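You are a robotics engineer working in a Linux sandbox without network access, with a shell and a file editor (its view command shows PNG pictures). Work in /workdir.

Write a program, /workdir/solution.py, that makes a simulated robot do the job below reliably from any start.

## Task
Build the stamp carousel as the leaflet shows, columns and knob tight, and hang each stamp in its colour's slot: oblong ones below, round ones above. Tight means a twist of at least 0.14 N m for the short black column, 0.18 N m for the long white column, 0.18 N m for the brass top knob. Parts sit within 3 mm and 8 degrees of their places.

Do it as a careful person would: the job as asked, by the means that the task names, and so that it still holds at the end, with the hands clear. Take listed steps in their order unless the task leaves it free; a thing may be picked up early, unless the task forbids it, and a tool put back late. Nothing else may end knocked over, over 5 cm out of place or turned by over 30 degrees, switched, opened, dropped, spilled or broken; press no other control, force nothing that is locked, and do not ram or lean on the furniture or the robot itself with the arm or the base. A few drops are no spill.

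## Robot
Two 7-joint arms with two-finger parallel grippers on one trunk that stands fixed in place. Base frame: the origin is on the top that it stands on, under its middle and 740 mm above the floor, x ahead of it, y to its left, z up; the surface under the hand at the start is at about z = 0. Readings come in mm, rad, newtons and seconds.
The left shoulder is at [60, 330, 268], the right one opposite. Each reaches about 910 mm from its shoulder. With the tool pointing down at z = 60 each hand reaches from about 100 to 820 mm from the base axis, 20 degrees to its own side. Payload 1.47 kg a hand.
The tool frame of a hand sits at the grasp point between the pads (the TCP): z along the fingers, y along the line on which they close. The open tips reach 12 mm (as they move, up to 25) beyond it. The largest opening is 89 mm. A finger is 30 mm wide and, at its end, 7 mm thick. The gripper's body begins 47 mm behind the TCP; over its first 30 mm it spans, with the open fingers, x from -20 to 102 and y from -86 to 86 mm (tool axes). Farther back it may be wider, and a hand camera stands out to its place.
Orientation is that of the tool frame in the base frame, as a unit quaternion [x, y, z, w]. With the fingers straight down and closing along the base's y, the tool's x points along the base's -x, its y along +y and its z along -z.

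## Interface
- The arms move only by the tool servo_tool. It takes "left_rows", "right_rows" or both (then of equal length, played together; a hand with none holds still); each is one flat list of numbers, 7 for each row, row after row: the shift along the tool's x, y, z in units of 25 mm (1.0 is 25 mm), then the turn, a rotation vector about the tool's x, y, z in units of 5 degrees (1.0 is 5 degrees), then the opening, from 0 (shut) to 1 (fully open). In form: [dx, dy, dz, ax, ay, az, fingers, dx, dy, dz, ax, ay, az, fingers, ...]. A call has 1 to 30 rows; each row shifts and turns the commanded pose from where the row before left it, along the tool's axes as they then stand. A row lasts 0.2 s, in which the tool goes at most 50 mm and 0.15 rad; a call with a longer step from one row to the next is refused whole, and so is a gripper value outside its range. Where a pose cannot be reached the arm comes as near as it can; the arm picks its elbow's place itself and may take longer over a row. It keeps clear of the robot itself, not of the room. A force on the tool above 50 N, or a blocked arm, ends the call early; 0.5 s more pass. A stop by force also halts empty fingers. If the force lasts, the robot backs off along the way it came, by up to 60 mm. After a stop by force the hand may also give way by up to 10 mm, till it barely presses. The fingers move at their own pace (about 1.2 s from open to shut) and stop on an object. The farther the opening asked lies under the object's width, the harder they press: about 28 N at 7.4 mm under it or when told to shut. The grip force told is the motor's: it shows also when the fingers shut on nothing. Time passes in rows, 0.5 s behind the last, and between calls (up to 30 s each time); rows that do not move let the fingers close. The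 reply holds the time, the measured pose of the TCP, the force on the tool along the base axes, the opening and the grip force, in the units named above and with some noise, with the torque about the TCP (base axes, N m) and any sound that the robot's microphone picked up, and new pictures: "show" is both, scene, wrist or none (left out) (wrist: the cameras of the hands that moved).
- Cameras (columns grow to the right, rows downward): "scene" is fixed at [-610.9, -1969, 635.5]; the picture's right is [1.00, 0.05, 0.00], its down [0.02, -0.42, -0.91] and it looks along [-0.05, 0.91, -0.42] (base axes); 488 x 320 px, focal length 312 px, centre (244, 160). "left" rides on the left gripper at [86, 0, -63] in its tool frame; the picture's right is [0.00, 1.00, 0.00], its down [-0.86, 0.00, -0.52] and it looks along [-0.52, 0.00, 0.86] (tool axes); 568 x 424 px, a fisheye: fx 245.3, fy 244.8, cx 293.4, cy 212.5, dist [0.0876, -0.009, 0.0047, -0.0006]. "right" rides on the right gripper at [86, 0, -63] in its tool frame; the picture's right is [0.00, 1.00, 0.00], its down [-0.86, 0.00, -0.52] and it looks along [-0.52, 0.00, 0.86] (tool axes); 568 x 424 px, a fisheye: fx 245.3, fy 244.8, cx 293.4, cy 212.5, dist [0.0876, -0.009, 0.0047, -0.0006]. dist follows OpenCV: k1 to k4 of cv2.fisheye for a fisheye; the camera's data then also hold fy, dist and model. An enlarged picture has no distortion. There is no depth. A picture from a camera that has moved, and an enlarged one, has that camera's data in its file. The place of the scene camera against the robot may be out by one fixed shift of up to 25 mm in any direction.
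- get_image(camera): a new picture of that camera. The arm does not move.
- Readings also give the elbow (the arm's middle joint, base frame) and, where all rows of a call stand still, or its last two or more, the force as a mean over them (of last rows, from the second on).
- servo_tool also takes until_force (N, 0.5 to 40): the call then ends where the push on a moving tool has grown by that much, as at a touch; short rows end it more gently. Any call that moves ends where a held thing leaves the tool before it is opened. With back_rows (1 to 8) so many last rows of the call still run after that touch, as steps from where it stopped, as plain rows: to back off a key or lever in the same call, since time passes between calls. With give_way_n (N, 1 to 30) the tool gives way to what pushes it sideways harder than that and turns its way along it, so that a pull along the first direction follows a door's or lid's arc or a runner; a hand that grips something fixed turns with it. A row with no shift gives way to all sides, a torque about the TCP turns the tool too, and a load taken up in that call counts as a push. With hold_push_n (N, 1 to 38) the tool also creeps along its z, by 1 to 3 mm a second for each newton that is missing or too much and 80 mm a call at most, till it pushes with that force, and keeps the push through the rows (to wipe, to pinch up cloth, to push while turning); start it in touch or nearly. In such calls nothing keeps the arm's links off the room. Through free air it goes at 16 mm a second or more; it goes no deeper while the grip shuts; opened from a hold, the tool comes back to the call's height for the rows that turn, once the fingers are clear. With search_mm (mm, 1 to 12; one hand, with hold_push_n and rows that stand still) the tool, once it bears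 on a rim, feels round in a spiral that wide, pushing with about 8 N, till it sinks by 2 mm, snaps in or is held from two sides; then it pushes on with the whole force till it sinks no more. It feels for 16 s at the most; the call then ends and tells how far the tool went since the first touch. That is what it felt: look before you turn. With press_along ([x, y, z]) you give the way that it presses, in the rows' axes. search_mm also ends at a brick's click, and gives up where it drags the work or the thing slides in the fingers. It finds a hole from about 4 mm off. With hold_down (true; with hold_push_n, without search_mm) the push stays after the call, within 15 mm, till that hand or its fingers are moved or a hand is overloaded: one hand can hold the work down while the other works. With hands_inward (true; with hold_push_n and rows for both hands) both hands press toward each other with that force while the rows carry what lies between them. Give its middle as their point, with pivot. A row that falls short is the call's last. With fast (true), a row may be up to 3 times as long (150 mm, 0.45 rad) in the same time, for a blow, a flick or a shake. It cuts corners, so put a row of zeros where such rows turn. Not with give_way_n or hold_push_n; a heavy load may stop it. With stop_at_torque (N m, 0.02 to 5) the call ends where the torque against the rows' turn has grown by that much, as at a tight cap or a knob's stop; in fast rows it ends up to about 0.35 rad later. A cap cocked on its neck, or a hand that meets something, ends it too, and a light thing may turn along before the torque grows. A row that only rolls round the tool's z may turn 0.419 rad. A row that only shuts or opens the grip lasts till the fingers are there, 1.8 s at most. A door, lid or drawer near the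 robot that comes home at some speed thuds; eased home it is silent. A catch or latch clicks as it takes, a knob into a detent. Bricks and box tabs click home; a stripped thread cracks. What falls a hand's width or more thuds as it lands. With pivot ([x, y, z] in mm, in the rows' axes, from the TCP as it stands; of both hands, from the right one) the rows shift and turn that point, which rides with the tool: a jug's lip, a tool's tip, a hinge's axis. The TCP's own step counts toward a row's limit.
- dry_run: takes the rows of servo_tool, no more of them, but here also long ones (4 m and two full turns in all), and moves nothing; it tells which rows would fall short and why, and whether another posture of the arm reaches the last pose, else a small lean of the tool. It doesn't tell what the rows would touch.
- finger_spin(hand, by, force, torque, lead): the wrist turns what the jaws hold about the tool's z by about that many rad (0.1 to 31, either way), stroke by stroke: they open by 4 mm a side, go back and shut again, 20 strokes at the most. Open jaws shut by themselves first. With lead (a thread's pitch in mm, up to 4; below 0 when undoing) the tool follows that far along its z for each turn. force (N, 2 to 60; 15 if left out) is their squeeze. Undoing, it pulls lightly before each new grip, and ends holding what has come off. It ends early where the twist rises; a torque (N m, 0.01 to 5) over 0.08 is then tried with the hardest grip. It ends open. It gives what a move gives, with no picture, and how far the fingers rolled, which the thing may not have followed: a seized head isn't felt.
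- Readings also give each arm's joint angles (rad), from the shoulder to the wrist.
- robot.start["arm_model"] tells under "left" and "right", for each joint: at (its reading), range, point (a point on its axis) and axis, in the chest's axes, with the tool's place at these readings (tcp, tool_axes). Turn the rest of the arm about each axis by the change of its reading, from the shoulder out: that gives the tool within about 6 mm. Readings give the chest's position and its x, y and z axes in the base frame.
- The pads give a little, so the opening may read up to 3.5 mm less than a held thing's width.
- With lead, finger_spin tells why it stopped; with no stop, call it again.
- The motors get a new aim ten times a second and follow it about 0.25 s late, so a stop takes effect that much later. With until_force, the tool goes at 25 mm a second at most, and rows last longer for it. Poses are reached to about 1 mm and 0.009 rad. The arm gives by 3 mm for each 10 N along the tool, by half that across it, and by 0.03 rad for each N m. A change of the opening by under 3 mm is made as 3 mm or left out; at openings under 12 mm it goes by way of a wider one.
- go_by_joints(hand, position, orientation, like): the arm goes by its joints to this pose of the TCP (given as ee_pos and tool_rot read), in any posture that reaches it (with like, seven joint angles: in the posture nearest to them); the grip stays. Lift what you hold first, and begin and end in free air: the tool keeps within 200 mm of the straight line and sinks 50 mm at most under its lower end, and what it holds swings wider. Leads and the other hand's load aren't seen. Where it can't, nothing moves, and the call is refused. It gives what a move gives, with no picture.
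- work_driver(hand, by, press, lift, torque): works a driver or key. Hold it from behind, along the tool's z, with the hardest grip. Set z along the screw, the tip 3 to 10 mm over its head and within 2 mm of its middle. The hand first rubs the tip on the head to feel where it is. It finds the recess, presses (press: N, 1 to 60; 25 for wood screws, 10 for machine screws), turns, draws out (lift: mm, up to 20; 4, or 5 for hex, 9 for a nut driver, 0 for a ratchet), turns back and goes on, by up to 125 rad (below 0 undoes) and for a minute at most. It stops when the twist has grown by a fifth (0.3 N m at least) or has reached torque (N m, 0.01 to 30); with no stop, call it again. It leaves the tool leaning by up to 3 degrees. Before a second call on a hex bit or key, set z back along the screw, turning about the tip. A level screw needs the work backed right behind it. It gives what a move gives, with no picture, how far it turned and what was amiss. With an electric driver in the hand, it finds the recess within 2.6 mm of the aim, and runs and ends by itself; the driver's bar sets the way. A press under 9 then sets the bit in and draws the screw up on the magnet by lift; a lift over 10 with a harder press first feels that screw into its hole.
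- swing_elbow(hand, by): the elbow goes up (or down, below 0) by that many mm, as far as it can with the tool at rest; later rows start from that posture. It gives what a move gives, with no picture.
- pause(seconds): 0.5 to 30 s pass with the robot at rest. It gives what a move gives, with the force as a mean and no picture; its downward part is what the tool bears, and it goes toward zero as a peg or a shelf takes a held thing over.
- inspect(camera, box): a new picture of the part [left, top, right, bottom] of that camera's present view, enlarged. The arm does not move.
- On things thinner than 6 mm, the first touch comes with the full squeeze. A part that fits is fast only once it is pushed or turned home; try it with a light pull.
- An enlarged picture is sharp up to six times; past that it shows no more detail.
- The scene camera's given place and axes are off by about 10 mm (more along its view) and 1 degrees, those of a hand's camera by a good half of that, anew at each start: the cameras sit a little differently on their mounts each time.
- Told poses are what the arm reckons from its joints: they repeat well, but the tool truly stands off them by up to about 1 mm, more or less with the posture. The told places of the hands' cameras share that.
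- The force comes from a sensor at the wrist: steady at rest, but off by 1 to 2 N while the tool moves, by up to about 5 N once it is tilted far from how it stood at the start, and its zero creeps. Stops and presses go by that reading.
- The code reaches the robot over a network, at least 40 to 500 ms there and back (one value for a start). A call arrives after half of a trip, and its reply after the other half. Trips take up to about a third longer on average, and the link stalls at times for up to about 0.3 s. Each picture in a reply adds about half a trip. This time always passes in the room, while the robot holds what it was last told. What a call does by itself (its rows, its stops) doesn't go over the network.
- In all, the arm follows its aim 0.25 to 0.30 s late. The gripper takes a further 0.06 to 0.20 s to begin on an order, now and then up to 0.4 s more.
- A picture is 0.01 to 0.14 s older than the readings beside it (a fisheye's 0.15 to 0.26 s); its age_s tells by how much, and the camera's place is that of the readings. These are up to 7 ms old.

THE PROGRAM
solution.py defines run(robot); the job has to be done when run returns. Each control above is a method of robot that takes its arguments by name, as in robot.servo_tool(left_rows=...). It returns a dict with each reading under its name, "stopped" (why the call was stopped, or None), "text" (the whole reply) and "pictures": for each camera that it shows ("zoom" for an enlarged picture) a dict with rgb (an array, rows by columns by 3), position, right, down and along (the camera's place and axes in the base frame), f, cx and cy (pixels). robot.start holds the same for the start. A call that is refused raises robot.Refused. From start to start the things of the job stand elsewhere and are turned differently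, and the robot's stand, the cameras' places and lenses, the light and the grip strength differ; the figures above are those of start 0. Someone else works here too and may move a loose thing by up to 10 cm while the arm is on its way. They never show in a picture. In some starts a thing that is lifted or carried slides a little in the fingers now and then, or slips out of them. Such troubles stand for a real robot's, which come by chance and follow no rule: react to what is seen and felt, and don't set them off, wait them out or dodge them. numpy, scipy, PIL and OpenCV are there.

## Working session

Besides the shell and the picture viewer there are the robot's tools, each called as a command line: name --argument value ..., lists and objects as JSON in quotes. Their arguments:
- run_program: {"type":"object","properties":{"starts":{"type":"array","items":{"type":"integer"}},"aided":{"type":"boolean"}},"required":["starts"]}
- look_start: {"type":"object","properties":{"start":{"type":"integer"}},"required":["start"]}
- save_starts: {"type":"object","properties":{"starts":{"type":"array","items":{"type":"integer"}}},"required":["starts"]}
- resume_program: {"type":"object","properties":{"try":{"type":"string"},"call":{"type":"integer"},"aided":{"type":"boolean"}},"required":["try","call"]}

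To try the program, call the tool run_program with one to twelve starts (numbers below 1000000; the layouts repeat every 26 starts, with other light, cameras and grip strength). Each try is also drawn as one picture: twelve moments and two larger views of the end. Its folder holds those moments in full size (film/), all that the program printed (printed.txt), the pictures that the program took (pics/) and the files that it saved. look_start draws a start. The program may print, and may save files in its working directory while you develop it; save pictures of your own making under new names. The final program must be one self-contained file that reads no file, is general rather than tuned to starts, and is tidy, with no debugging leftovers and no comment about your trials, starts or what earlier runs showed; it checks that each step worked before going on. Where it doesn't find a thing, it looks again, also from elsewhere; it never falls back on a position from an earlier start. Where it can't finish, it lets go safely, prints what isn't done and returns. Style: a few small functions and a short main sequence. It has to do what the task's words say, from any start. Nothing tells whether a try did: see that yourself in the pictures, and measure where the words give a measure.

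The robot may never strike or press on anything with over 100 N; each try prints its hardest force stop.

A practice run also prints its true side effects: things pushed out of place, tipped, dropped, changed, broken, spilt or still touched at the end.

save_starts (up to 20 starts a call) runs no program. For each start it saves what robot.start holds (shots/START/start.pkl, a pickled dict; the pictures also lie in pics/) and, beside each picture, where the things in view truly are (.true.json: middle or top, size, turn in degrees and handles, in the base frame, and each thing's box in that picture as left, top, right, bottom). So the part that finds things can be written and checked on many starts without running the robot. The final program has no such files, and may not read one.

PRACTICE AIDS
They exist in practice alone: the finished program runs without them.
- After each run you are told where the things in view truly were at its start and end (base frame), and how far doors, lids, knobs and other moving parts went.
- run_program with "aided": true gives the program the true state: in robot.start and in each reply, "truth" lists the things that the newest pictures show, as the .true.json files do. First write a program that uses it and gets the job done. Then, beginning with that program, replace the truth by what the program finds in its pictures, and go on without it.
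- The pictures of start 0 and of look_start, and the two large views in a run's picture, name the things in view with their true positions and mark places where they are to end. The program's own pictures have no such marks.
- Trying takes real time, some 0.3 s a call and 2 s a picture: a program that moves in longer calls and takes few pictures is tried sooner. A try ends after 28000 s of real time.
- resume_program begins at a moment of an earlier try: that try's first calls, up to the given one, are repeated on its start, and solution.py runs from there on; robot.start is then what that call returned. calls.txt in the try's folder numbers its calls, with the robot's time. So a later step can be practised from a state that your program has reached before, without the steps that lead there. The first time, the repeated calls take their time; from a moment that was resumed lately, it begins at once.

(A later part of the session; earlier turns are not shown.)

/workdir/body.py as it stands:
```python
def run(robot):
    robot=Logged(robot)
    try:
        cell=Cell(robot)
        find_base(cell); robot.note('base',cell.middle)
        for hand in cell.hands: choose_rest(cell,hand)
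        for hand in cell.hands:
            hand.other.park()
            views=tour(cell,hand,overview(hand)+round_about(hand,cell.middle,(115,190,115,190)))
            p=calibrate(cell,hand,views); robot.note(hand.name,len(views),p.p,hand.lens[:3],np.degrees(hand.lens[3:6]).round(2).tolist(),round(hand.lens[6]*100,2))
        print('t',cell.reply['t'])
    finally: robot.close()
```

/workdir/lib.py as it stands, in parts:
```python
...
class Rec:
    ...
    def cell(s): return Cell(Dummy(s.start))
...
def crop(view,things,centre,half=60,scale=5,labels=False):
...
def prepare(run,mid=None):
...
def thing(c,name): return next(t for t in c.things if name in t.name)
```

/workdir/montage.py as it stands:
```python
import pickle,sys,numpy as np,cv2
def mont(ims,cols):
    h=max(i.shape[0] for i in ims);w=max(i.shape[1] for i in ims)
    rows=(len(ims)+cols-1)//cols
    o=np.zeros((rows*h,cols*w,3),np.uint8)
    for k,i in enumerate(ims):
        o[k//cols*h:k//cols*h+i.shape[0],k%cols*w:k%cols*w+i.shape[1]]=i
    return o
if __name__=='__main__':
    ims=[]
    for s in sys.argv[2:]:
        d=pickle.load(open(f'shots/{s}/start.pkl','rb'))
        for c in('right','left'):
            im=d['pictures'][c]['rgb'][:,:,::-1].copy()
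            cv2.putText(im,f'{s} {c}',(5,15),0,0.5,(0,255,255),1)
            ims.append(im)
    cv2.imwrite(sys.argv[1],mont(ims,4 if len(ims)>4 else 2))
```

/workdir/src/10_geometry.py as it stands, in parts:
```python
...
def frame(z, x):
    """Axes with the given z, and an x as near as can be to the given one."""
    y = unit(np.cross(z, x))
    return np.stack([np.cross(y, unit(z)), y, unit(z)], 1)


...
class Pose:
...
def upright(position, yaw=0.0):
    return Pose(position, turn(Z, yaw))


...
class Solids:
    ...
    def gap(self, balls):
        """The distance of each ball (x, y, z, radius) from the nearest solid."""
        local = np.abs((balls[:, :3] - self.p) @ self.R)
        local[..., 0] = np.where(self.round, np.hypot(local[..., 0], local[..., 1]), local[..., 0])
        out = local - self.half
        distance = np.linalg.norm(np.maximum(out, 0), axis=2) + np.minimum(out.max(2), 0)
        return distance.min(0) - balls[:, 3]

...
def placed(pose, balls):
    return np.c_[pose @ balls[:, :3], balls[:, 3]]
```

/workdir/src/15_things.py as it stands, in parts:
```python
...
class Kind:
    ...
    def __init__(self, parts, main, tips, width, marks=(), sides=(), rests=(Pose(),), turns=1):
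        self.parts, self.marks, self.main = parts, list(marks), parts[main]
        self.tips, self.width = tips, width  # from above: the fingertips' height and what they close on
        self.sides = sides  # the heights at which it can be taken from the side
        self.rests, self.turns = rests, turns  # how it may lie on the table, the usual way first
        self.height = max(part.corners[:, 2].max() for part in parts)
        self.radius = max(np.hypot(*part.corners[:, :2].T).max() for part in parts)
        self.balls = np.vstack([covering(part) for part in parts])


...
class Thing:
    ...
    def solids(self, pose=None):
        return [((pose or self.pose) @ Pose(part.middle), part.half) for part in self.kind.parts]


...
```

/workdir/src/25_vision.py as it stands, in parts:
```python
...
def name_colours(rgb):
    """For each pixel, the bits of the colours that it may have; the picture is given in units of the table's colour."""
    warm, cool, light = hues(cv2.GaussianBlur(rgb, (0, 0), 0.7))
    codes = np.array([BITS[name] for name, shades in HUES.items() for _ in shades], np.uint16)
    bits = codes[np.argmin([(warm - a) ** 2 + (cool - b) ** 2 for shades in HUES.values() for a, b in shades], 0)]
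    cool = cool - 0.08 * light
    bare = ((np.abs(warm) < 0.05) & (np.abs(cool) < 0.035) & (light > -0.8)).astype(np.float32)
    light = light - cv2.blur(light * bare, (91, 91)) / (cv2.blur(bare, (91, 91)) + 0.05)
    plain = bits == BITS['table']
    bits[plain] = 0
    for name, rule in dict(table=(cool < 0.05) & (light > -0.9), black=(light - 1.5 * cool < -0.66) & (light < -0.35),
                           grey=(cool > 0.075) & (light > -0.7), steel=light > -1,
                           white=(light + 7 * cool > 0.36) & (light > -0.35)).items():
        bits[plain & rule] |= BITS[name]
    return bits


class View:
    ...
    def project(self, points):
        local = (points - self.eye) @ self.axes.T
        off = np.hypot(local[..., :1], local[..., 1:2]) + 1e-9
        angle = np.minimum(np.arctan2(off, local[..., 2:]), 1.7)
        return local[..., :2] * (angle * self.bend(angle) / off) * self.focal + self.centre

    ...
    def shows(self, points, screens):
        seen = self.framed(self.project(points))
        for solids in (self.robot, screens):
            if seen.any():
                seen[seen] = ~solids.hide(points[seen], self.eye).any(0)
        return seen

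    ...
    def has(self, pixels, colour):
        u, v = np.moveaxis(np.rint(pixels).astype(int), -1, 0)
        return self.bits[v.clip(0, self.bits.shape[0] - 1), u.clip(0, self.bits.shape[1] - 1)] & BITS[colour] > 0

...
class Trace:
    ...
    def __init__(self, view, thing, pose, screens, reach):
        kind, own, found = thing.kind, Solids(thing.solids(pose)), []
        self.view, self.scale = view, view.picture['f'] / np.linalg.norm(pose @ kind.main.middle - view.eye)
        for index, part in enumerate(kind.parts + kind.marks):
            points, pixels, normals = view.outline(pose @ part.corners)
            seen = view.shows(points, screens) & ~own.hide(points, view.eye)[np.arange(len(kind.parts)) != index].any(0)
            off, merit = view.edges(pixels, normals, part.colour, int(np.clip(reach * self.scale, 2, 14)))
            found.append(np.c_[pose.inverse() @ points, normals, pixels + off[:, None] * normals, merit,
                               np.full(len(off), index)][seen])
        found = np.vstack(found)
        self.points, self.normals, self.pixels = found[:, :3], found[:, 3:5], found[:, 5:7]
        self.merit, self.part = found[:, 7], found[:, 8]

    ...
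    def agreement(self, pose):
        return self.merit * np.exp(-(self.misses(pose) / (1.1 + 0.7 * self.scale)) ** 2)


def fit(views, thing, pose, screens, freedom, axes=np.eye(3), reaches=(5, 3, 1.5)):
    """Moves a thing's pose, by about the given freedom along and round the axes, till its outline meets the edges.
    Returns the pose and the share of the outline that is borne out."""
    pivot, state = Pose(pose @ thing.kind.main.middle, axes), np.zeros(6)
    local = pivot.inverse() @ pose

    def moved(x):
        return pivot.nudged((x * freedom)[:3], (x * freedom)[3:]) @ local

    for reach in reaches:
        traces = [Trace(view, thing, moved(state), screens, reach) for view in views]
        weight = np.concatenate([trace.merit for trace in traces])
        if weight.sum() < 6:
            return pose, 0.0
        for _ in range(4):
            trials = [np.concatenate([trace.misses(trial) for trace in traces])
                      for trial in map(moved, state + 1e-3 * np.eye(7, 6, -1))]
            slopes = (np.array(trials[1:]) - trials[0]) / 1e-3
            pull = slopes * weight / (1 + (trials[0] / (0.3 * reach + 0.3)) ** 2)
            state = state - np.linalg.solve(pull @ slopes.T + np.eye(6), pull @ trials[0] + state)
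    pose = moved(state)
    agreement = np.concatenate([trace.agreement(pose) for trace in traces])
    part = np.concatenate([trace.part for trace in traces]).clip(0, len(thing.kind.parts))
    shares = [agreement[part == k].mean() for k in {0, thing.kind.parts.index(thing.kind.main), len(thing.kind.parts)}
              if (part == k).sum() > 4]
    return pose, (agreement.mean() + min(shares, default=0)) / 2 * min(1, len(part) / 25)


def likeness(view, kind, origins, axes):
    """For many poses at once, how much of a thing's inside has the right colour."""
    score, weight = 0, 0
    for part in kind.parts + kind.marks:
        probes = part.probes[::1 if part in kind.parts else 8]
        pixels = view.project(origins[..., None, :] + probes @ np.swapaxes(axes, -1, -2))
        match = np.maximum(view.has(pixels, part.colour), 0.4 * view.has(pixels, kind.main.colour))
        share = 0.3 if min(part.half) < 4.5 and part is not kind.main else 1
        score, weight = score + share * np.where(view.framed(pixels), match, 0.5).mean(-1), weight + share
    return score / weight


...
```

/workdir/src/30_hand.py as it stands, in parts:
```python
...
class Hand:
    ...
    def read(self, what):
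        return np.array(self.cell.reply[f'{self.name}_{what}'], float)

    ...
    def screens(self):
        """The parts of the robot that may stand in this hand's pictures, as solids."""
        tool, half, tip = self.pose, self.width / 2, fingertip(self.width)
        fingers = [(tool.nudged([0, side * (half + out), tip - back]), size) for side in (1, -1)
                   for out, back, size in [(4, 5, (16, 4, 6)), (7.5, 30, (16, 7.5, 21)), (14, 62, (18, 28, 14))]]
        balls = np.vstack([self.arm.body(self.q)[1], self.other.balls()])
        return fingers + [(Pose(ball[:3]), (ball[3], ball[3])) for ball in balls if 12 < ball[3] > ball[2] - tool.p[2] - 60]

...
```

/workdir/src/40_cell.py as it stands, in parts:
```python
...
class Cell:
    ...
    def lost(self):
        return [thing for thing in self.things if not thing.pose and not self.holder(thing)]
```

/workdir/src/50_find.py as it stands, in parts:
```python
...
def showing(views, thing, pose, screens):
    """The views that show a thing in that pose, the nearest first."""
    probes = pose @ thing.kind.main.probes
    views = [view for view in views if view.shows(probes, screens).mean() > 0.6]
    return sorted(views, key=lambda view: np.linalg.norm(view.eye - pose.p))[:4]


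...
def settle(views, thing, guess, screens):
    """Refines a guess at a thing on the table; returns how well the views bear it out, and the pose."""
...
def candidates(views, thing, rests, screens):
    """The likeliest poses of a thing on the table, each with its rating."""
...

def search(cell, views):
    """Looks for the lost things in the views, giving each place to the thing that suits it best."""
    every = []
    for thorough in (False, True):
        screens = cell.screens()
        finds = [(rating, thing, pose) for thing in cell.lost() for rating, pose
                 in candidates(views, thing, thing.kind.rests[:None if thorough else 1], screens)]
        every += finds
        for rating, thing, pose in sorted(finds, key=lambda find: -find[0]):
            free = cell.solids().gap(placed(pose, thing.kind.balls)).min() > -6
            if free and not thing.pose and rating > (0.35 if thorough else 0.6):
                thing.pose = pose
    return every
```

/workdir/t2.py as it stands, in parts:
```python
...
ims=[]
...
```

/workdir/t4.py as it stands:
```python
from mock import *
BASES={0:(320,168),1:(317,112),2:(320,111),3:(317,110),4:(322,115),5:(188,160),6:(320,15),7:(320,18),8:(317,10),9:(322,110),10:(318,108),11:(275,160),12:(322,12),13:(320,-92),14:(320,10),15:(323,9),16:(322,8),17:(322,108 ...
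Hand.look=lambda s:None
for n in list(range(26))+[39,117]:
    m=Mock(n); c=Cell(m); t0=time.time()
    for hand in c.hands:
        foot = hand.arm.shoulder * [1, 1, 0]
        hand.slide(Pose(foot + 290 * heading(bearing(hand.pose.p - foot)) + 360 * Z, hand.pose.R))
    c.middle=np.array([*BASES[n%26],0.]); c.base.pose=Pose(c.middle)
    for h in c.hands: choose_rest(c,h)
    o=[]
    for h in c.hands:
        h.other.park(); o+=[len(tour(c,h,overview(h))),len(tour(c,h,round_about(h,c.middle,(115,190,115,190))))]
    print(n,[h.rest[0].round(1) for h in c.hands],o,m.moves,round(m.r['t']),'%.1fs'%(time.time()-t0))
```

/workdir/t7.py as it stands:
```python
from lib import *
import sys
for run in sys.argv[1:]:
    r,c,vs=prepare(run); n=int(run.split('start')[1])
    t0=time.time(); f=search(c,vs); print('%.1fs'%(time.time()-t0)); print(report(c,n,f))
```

```bash
cd /workdir && python3 - <<'EOF'
s=open('src/25_vision.py').read()
s=s.replace("steel=light > -1,","steel=(cool > 0.04) | (light < -0.5),")
old=s[s.index("    part = np.concatenate([trace.part"):s.index("    return pose, (agreement.mean()")]
s=s.replace(old,'''    part = np.concatenate([trace.part for trace in traces])
    shares = [agreement[part == k].mean() for k in thing.kind.telling if (part == k).sum() > 4]
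''')
s=s.replace("np.full(len(off), index)]","np.full(len(off), min(index, len(kind.parts)))]")
open('src/25_vision.py','w').write(s)
s=open('src/15_things.py').read()
s=s.replace('''        self.tips, self.width =''','''        self.telling = {0, main, len(parts)} | {k for k, part in enumerate(parts) if part.colour == 'steel'}
        self.tips, self.width =''')
open('src/15_things.py','w').write(s)
EOF
cat > t10.py <<'EOF'
from lib import *
r,c,vs=prepare('019_start13')
w=thing(c,'white round'); b=thing(c,'black col'); ims=[]
for t,p in((w,upright([328,-366,0])),(b,Pose([172,-164,13],frame(np.array([-.47,-.88,0]),Z)))):
    rt,p=settle(vs,t,p,c.screens(t)); print(t.name,rt,p.p,p.axis)
    for v in showing(vs,t,p,c.screens(t))[:4]:
        ims.append(crop(v,[(t,p)],p@t.kind.main.middle,32,5,labels=True)); print(v.k,fit([v],t,p,c.screens(t),ON_TABLE)[1],likeness(v,t.kind,p.p,p.R))
cv2.imwrite('v/a.png',mont(ims,2))
EOF
python3 t10.py
```

```text
white round stamp 0.4160806313929538 [ 327.9 -366.2    0. ] [0. 0. 1.]
15 0.5403394820675205 0.625
5 0.6601498664868557 0.6702898550724637
10 0.7034896098792148 0.6557971014492754
13 0.7025194696328606 0.6268115942028986
short black column 0.3280701304586904 [ 168.1 -162.5   13. ] [-0.4 -0.9  0. ]
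5 0.7179346478007703 0.7403846153846154
6 0.7062980685176745 0.9182692307692308
18 0.3021639317664524 0.8749999999999999
16 0.31205808920723926 0.9006410256410257
```

View /workdir/v/a.png

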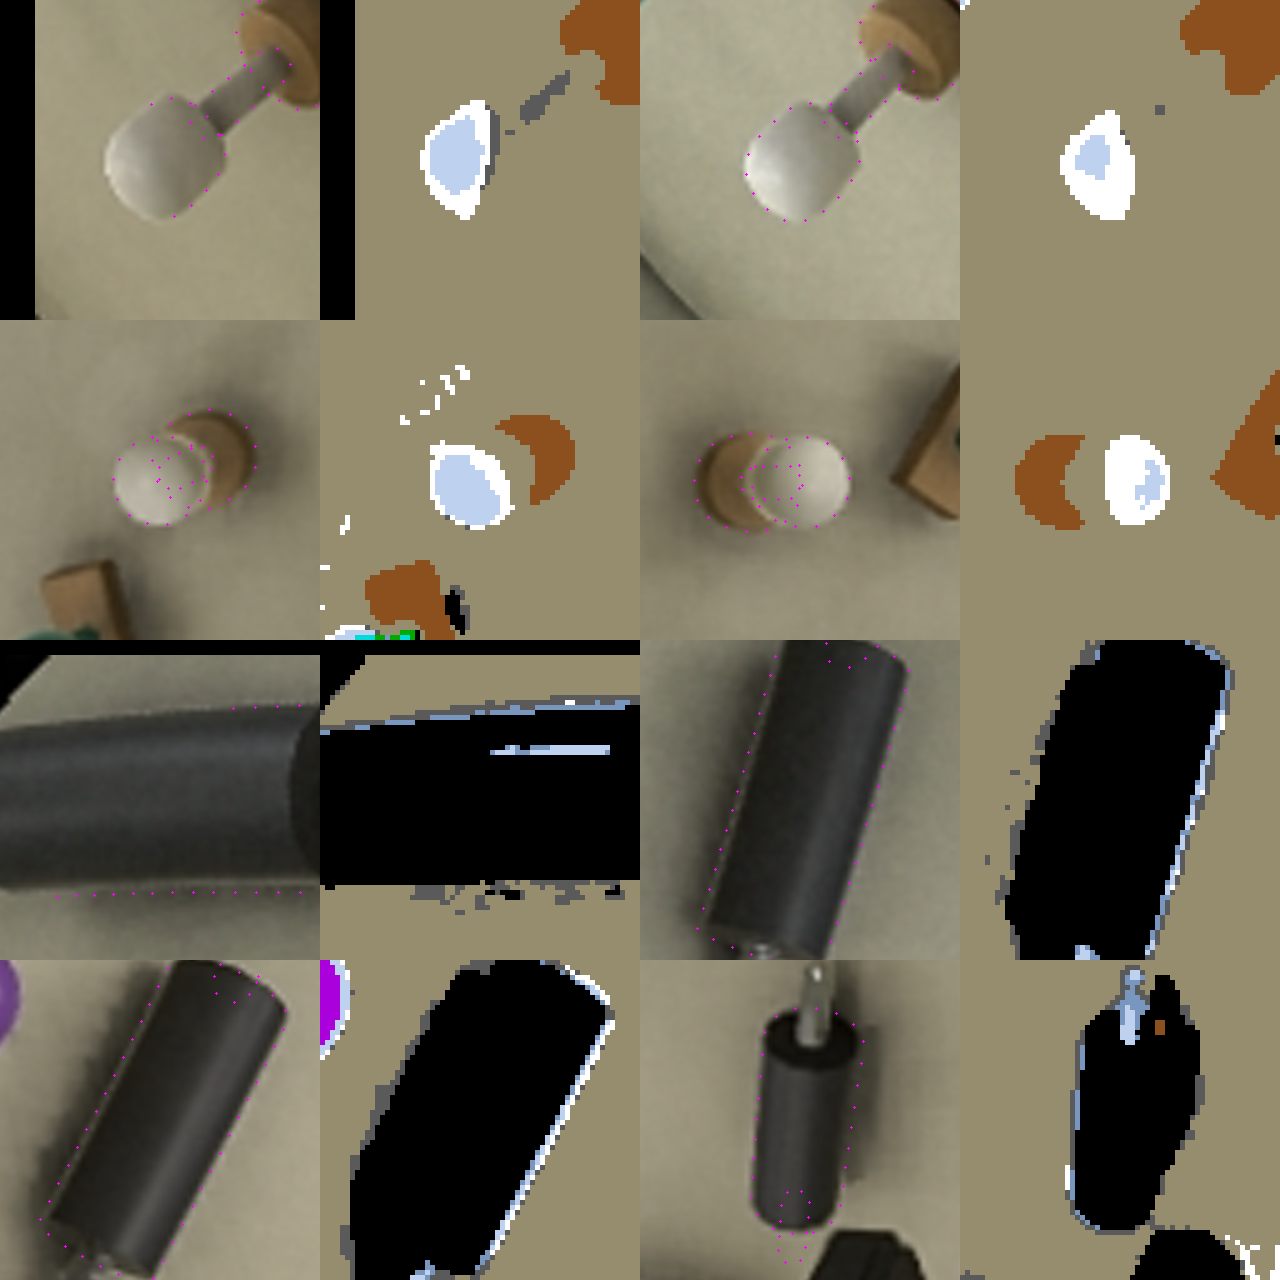

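```bash
cd /workdir && python3 - <<'EOF'
s=open('src/25_vision.py').read()
s=s.replace('''        match = np.maximum(view.has(pixels, part.colour), 0.4 * view.has(pixels, kind.main.colour))
''','''        shaded = 'table' if part.colour == 'white' else kind.main.colour
        match = np.maximum(view.has(pixels, part.colour), 0.4 * view.has(pixels, shaded))
''')
open('src/25_vision.py','w').write(s)
s=open('src/50_find.py').read()
old=s[s.index("def search("):]
new='''def read_label(views, thing, screens):
    """Turns an oblong stamp's pose half round if the views show its label on the other side."""
    for view in views:
        side = np.sign((view.eye - thing.pose.p) @ thing.pose.R[:, 0])
        face = thing.pose @ np.array([(10 * side, y, z) for y in np.linspace(-13, 13, 9) for z in (5.5, 8, 10.5)])
        pixels = view.project(face)
        size = np.linalg.norm(pixels[12] - pixels[14]) * min(1, np.linalg.norm(pixels[1] - pixels[-2]) / 10)
        if view.shows(face, screens).all() and abs((view.eye - thing.pose.p) @ thing.pose.R[:, 0]) > 30:
            thing.label += side * (0.6 - view.has(pixels, 'wood').mean()) * np.clip(size - 1, 0, 4)
    if thing.label < 0:
        thing.pose, thing.label = thing.pose @ upright([0, 0, 0], np.pi), -thing.label


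def search(cell, views):
    """Looks for the lost things in the views, giving each place to the thing that suits it best."""
    finds = []
    for thorough in (False, True):
        screens = cell.screens()
        finds += [(rating, thing, pose) for thing in cell.lost() for rating, pose
                  in candidates(views, thing, thing.kind.rests[:None if thorough else 1], screens)]
        for rating, thing, pose in sorted(finds, key=lambda find: -find[0]):
            free = cell.solids().gap(placed(pose, thing.kind.balls)).min() > -6
            if free and not thing.pose and rating > (0.35 if thorough else 0.6):
                thing.pose, thing.label = pose, 0
                if thing.kind.labelled:
                    read_label(views, thing, cell.screens(thing))
    return finds


'''
s=s.replace(old,new); open('src/50_find.py','w').write(s)
s=open('src/15_things.py').read()
s=s.replace("        self.tips, self.width =","        self.labelled = len(parts[0].half) == 3\n        self.tips, self.width =")
open('src/15_things.py','w').write(s)
EOF
python3 t7.py 019_start1 019_start13 | grep -E "s$|column|oblong|white"; sed -i 's/hand.lens\[:3\],np.degrees(hand.lens\[3:6\]).round(2).tolist(),round(hand.lens\[6\]\*100,2)/hand.mount[:3],np.degrees(hand.mount[3:6]).round(2).tolist()/; s/(115,190,115,190)/(60,170,60,170)/' body.py; sh bx.sh; python3 t4.py 2>&1 | grep -c FAIL
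```

```text
10.5s
short black column   [406. 309.  13.] ax[ 1. -0.  0.] | 0.79* 0.29L 0.22L 0.21L 0.21L
long white column    [454. 163.  13.] ax[-0.  1.  0.] | 0.81* 0.16L 0.15L 0.10L 0.00L
red oblong stamp     [124. -37.   0.] ax[0. 0. 1.] err[ 1.  -1.2] dyaw -1 lab 4.7 | 0.87 0.31 0.15
orange oblong stamp  [444.  74.   0.] ax[0. 0. 1.] err[ 1.9 -0.8] dyaw 1 lab 5.5 | 0.82*
yellow oblong stamp  [261. -86.   0.] ax[0. 0. 1.] err[ 0.9 -1.5] dyaw 1 lab 4.8 | 0.68* 0.29 0.29
green oblong stamp   [ 492. -317.    0.] ax[0. 0. 1.] err[ 1.3 -1.8] dyaw 0 lab 0.2 | 0.76 0.28 0.24
teal oblong stamp    [372. -66.   0.] ax[0. 0. 1.] err[ 1.7 -1. ] dyaw 1 lab 6.8 | 0.66
blue oblong stamp    [448. -46.   0.] ax[0. 0. 1.] err[ 0.7 -1.6] dyaw 1 lab 6.5 | 0.85 0.30
purple oblong stamp  [ 143. -254.    0.] ax[0. 0. 1.] err[ 0.  -1.4] dyaw -1 lab 2.0 | 0.84*
black oblong stamp   [ 281. -208.    0.] ax[0. 0. 1.] err[ 0.7 -2. ] dyaw 1 lab 4.3 | 0.66 0.26 0.13
white round stamp    [464.  10.   0.] ax[0. 0. 1.] err[ 0.3 -1.2] | 0.68* 0.14 0.08 0.07 0.06
18.2s
short black column   [ 141. -218.   13.] ax[0.5 0.9 0. ] | 0.52* 0.52L 0.33L 0.31L 0.31L 0.31L 0.30L 0.30L 0.28L 0.25L
long white column    [369.  94.  13.] ax[ 0.3 -1.   0. ] | 0.58* 0.57L 0.36L 0.35L 0.23L 0.20L 0.19L 0.17L 0.10L 0.09L
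red oblong stamp     [ 167. -450.    0.] ax[0. 0. 1.] err[ 0.  -0.3] dyaw -1 lab 4.0 | 0.71* 0.40
orange oblong stamp  [453.   2.   0.] ax[0. 0. 1.] err[-0.2 -0.5] dyaw 0 lab 4.7 | 0.81*
yellow oblong stamp  [ 421. -240.    0.] ax[0. 0. 1.] err[0.2 0.4] dyaw 0 lab 6.5 | 0.73* 0.35
green oblong stamp   [ 232. -611.    0.] ax[0. 0. 1.] err[ 0.4 -0.8] dyaw 1 lab 0.4 | 0.62* 0.19
teal oblong stamp    [ 272. -399.    0.] ax[0. 0. 1.] err[ 0. -1.] dyaw -0 lab 2.1 | 0.77*
blue oblong stamp    [ 454. -386.    0.] ax[0. 0. 1.] err[0.3 0.1] dyaw 2 lab 2.8 | 0.79 0.28
purple oblong stamp  [ 224. -205.    0.] ax[0. 0. 1.] err[-0.3 -0.2] dyaw 1 lab 6.9 | 0.78*
black oblong stamp   [ 557. -440.    0.] ax[0. 0. 1.] err[ 0.1 -0.5] dyaw -0 lab 1.6 | 0.79* 0.33 0.16
white round stamp    [ 328. -367.    0.] ax[0. 0. 1.] err[-0.2 -0.5] | 0.51* 0.51 0.35L 0.21L 0.16L 0.12 0.07 0.07 0.06 0.03L
0
```

```bash
cd /workdir && ls && wc -l src/*.py && cat src/00_head.py src/10_geometry.py src/15_things.py
```

```text
ba.py
body.py
bx.sh
cam.py
devlog.py
exp_base.py
kin.py
lib.py
lib0.py
lib1.py
m2.py
meas.py
mock.py
montage.py
pics
room0.py
runs
shots
show.py
solution.py
src
start0
t1.py
t10.py
t2.py
t3.py
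t3b.py
t4.py
t5.py
t6.py
t7.py
t8.py
t9.py
t_kin.py
topview.py
v
vis0.py
   10 src/00_head.py
  135 src/10_geometry.py
  115 src/15_things.py
   88 src/20_arm.py
  227 src/25_vision.py
  182 src/30_hand.py
   61 src/40_cell.py
  153 src/50_find.py
  971 total
from functools import lru_cache

import cv2
import numpy as np
from scipy.optimize import least_squares
from scipy.sparse.csgraph import dijkstra
from scipy.spatial.distance import cdist
from scipy.spatial.transform import Rotation


# ---------------------------------------------------------------- geometry

X, Y, Z = np.eye(3)


class Trouble(Exception):
    """A step did not work out and has to be planned anew."""


def turn(axis, angle):
    x, y, z = axis
    k = np.array([[0, -z, y], [z, 0, -x], [-y, x, 0]])
    return np.eye(3) + np.sin(angle) * k + (1 - np.cos(angle)) * k @ k


def rotvec(matrix):
    return Rotation.from_matrix(matrix).as_rotvec()


def from_rotvec(vector):
    return Rotation.from_rotvec(vector).as_matrix()


def unit(v):
    return v / (np.linalg.norm(v, axis=-1, keepdims=True) + 1e-12)


def heading(angle):
    return np.array([np.cos(angle), np.sin(angle), 0.0])


def circle(count):
    return np.array([heading(2 * np.pi * k / count) for k in range(count)])


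def bearing(v):
    return np.arctan2(v[1], v[0])


def wrap(angle, period=2 * np.pi):
    return (angle + period / 2) % period - period / 2


def frame(z, x):
    """Axes with the given z, and an x as near as can be to the given one."""
    y = unit(np.cross(z, x))
    return np.stack([np.cross(y, unit(z)), y, unit(z)], 1)


def down(yaw):
    """Tool axes with the fingers straight down and the camera toward yaw."""
    return frame(-Z, heading(yaw))


class Pose:
    def __init__(self, p=(0, 0, 0), R=np.eye(3)):
        self.p, self.R = np.array(p, float), R

    def __matmul__(self, other):
        if isinstance(other, Pose):
            return Pose(self.p + self.R @ other.p, self.R @ other.R)
        return np.asarray(other) @ self.R.T + self.p

    def __add__(self, shift):
        return Pose(self.p + shift, self.R)

    def __sub__(self, shift):
        return Pose(self.p - shift, self.R)

    def inverse(self):
        return Pose(-self.R.T @ self.p, self.R.T)

    def nudged(self, shift, spin=(0, 0, 0)):
        """Shifted along and turned about its own axes."""
        return self @ Pose(shift, from_rotvec(spin))

    @property
    def yaw(self):
        return bearing(self.R[:, 0])

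    @property
    def axis(self):
        return self.R[:, 2]


def upright(position, yaw=0.0):
    return Pose(position, turn(Z, yaw))


def apart(a, b):
    """The distance between two points as seen from above."""
    return np.hypot(*(a - b)[:2])


class Solids:
    """Boxes and cylinders, each given as (pose, half sizes); a cylinder has two: radius and half length."""

    def __init__(self, items):
        self.p = np.array([pose.p for pose, _ in items])[:, None]
        self.R = np.array([pose.R for pose, _ in items])
        self.half = np.array([[h[0], h[-2] if len(h) == 3 else 1e6, h[-1]] for _, h in items])[:, None]
        self.round = np.array([len(h) == 2 for _, h in items])[:, None]

    def gap(self, balls):
        """The distance of each ball (x, y, z, radius) from the nearest solid."""
        local = np.abs((balls[:, :3] - self.p) @ self.R)
        local[..., 0] = np.where(self.round, np.hypot(local[..., 0], local[..., 1]), local[..., 0])
        out = local - self.half
        distance = np.linalg.norm(np.maximum(out, 0), axis=2) + np.minimum(out.max(2), 0)
        return distance.min(0) - balls[:, 3]

    def hide(self, points, eye):
        """For each solid and point, whether the solid stands between the point and the eye."""
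        start, way = (eye - self.p) @ self.R, (points - eye) @ self.R + 1e-9
        middle, spread = -start / way, self.half / np.abs(way)
        first, last = (middle - spread).max(2), (middle + spread).min(2)
        square = (way[..., :2] ** 2).sum(2)
        middle = -(start[..., :2] * way[..., :2]).sum(2) / square
        spread = middle ** 2 + (self.half[..., 0] ** 2 - (start[..., :2] ** 2).sum(2)) / square
        spread = np.where(self.round, np.sqrt(np.maximum(spread, 0)), np.inf)
        return np.minimum(np.minimum(last, middle + spread), 0.997) > np.maximum(np.maximum(first, middle - spread), 0)


def ball_gap(a, b):
    return (cdist(a[:, :3], b[:, :3]) - a[:, 3:] - b[:, 3]).min()


def ball_row(a, b, radius, count):
    return np.c_[np.linspace(a, b, count), np.full(count, radius)]


def placed(pose, balls):
    return np.c_[pose @ balls[:, :3], balls[:, 3]]


# ---------------------------------------------------------------- the things of the job

LOWER_COLOURS = 'red', 'orange', 'yellow', 'green', 'teal', 'blue', 'purple', 'black'
UPPER_COLOURS = 'red', 'white', 'green', 'yellow', 'blue', 'black'
LYING = frame(X, Z)


class Part:
    """A convex piece of a thing, in the thing's frame."""

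    def __init__(self, colour, corners, is_round=True):
        self.colour, self.corners = colour, corners
        low, high = corners.min(0), corners.max(0)
        self.middle, half = (low + high) / 2, (high - low) / 2
        self.half = half[::2] if is_round else half
        spread = corners[np.linspace(0, len(corners) - 1, 19).astype(int)] - self.middle
        self.probes = self.middle + np.vstack([0.75 * spread, 0.35 * spread[::4]])


def turned(colour, *profile, at=0):
    """A part of round section, from its (radius, height) pairs."""
    ring = circle(48 if profile[0][0] > 40 else 24)
    return Part(colour, at + np.vstack([radius * ring + height * Z for radius, height in profile]))


class Kind:
    """A thing's shape, standing on its origin with z up, and how it is gripped."""

    def __init__(self, parts, main, tips, width, marks=(), sides=(), rests=(Pose(),), turns=1):
        self.parts, self.marks, self.main = parts, list(marks), parts[main]
        self.telling = {0, main, len(parts)} | {k for k, part in enumerate(parts) if part.colour == 'steel'}
        self.labelled = len(parts[0].half) == 3
        self.tips, self.width = tips, width  # from above: the fingertips' height and what they close on
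        self.sides = sides  # the heights at which it can be taken from the side
        self.rests, self.turns = rests, turns  # how it may lie on the table, the usual way first
        self.height = max(part.corners[:, 2].max() for part in parts)
        self.radius = max(np.hypot(*part.corners[:, :2].T).max() for part in parts)
        self.balls = np.vstack([covering(part) for part in parts])


def covering(part):
    """Balls that fill out a part, for keeping it clear of things while it is carried."""
    half = part.half
    if len(half) == 3:
        return np.array([[x, y, part.middle[2], half[2]] for x in (-4, 4) for y in np.linspace(-14, 14, 4)])
    if half[0] > 40:
        return np.array([[*(r * heading(a) + part.middle), 4] for r in (half[0] - 4, 0.6 * half[0])
                         for a in np.linspace(0, 2 * np.pi, 32, endpoint=False)])
    radius = min(half)
    if half[0] > 1.2 * radius:
        return np.array([[*((half[0] - radius) * heading(a) + part.middle), radius] for a in np.arange(6) * np.pi / 3])
    end = (half[1] - radius) * Z
    return ball_row(part.middle - end, part.middle + end, radius, int(end[2] / radius * 1.5) + 2)


def column_kind(colour, length):
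    parts = [turned(colour, (13.1, 0), (13.1, length)), turned('steel', (4, length), (4, length + 24))]
    return Kind(parts, 0, length - 24, 26, sides=[at for at in (14, 21, 6, 0, 30, 37) if at < length - 40],
                rests=[Pose(13 * Z, LYING), Pose()])


def disc_kind(radius, colours):
    slots = {colour: 2 * np.pi * k / len(colours) for k, colour in enumerate(colours)}
    dots = [turned(colour, (7.2, 3.1), (7.2, 3.2), at=(radius - 37) * heading(a)) for colour, a in slots.items()]
    kind = Kind([turned('grey', (radius, 0), (radius, 3)), turned('grey', (15.8, 3), (15.8, 15))], 0, 5.5, 31,
                marks=dots, turns=48)
    kind.slots, kind.hook = slots, radius - 18.5  # where a stamp hangs
    return kind


def stamp_kind(colour, oblong):
    """The label of an oblong stamp faces its x."""
    if oblong:
        block = Part('wood', np.array([(x, y, z) for x in (-9.8, 9.8) for y in (-21, 21) for z in (0, 15.)]), False)
        lying = [Pose(10 * Z, LYING), Pose(21 * Z, turn(Y, 0.2) @ frame(X, Y))]
    else:
        block, lying = turned('wood', (13.5, 0), (13.5, 15)), [Pose(13.5 * Z, turn(Y, 0.05) @ LYING)]
    head = turned(colour, (5, 40), (8.5, 42), (10.3, 45), (11, 50), (11, 56), (10, 60), (7.5, 63.3), (3.5, 65))
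    return Kind([block, turned(colour, (4.3, 15), (4.3, 40)), head], 2, 44, 22, sides=(10, 4, 16), rests=[Pose(), *lying],
                turns=24 if oblong else 1)


BASE = Kind([turned('black', (75, 0), (75, 9)), turned('black', (16, 12), (16, 24)),
             turned('steel', (4, 24), (4, 33))], 0, 0, 0)
KNOB = Kind([turned('yellow', (12, 0), (12, 10)), turned('yellow', (16, 10), (16, 24), (12, 30))], 1, 11, 32,
            sides=(-6,), rests=[Pose(), Pose(16 * Z, LYING)])


class Thing:
    def __init__(self, name, kind, support=None, seat=None):
        self.name, self.kind = name, kind
        self.support, self.seat = support, seat  # what it belongs on, and its pose in that thing's frame
        self.pose, self.last_seen = None, None  # the pose is None while it is lost or held
        self.seated = support is None
        self.label = 0.0  # how sure it is that an oblong stamp's label is where its pose says

    def solids(self, pose=None):
        return [((pose or self.pose) @ Pose(part.middle), part.half) for part in self.kind.parts]


def stamps_for(disc, oblong):
    return [Thing(f'{colour} {"oblong" if oblong else "round"} stamp', stamp_kind(colour, oblong), disc,
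                  upright(disc.kind.hook * heading(angle) - 40 * Z, angle)) for colour, angle in disc.kind.slots.items()]


def job_list(base):
    """The things to be fitted, in the leaflet's order."""
    short = Thing('short black column', column_kind('black', 62), base, Pose(24 * Z))
    large = Thing('large disc', disc_kind(91.5, LOWER_COLOURS), base, Pose(86 * Z))
    long = Thing('long white column', column_kind('white', 74), large, Pose(16 * Z))
    small = Thing('small disc', disc_kind(66.5, UPPER_COLOURS), large, Pose(90 * Z))
    knob = Thing('brass knob', KNOB, small, Pose(16 * Z))
    return [short, large, long, *stamps_for(large, True), small, knob, *stamps_for(small, False)]
```

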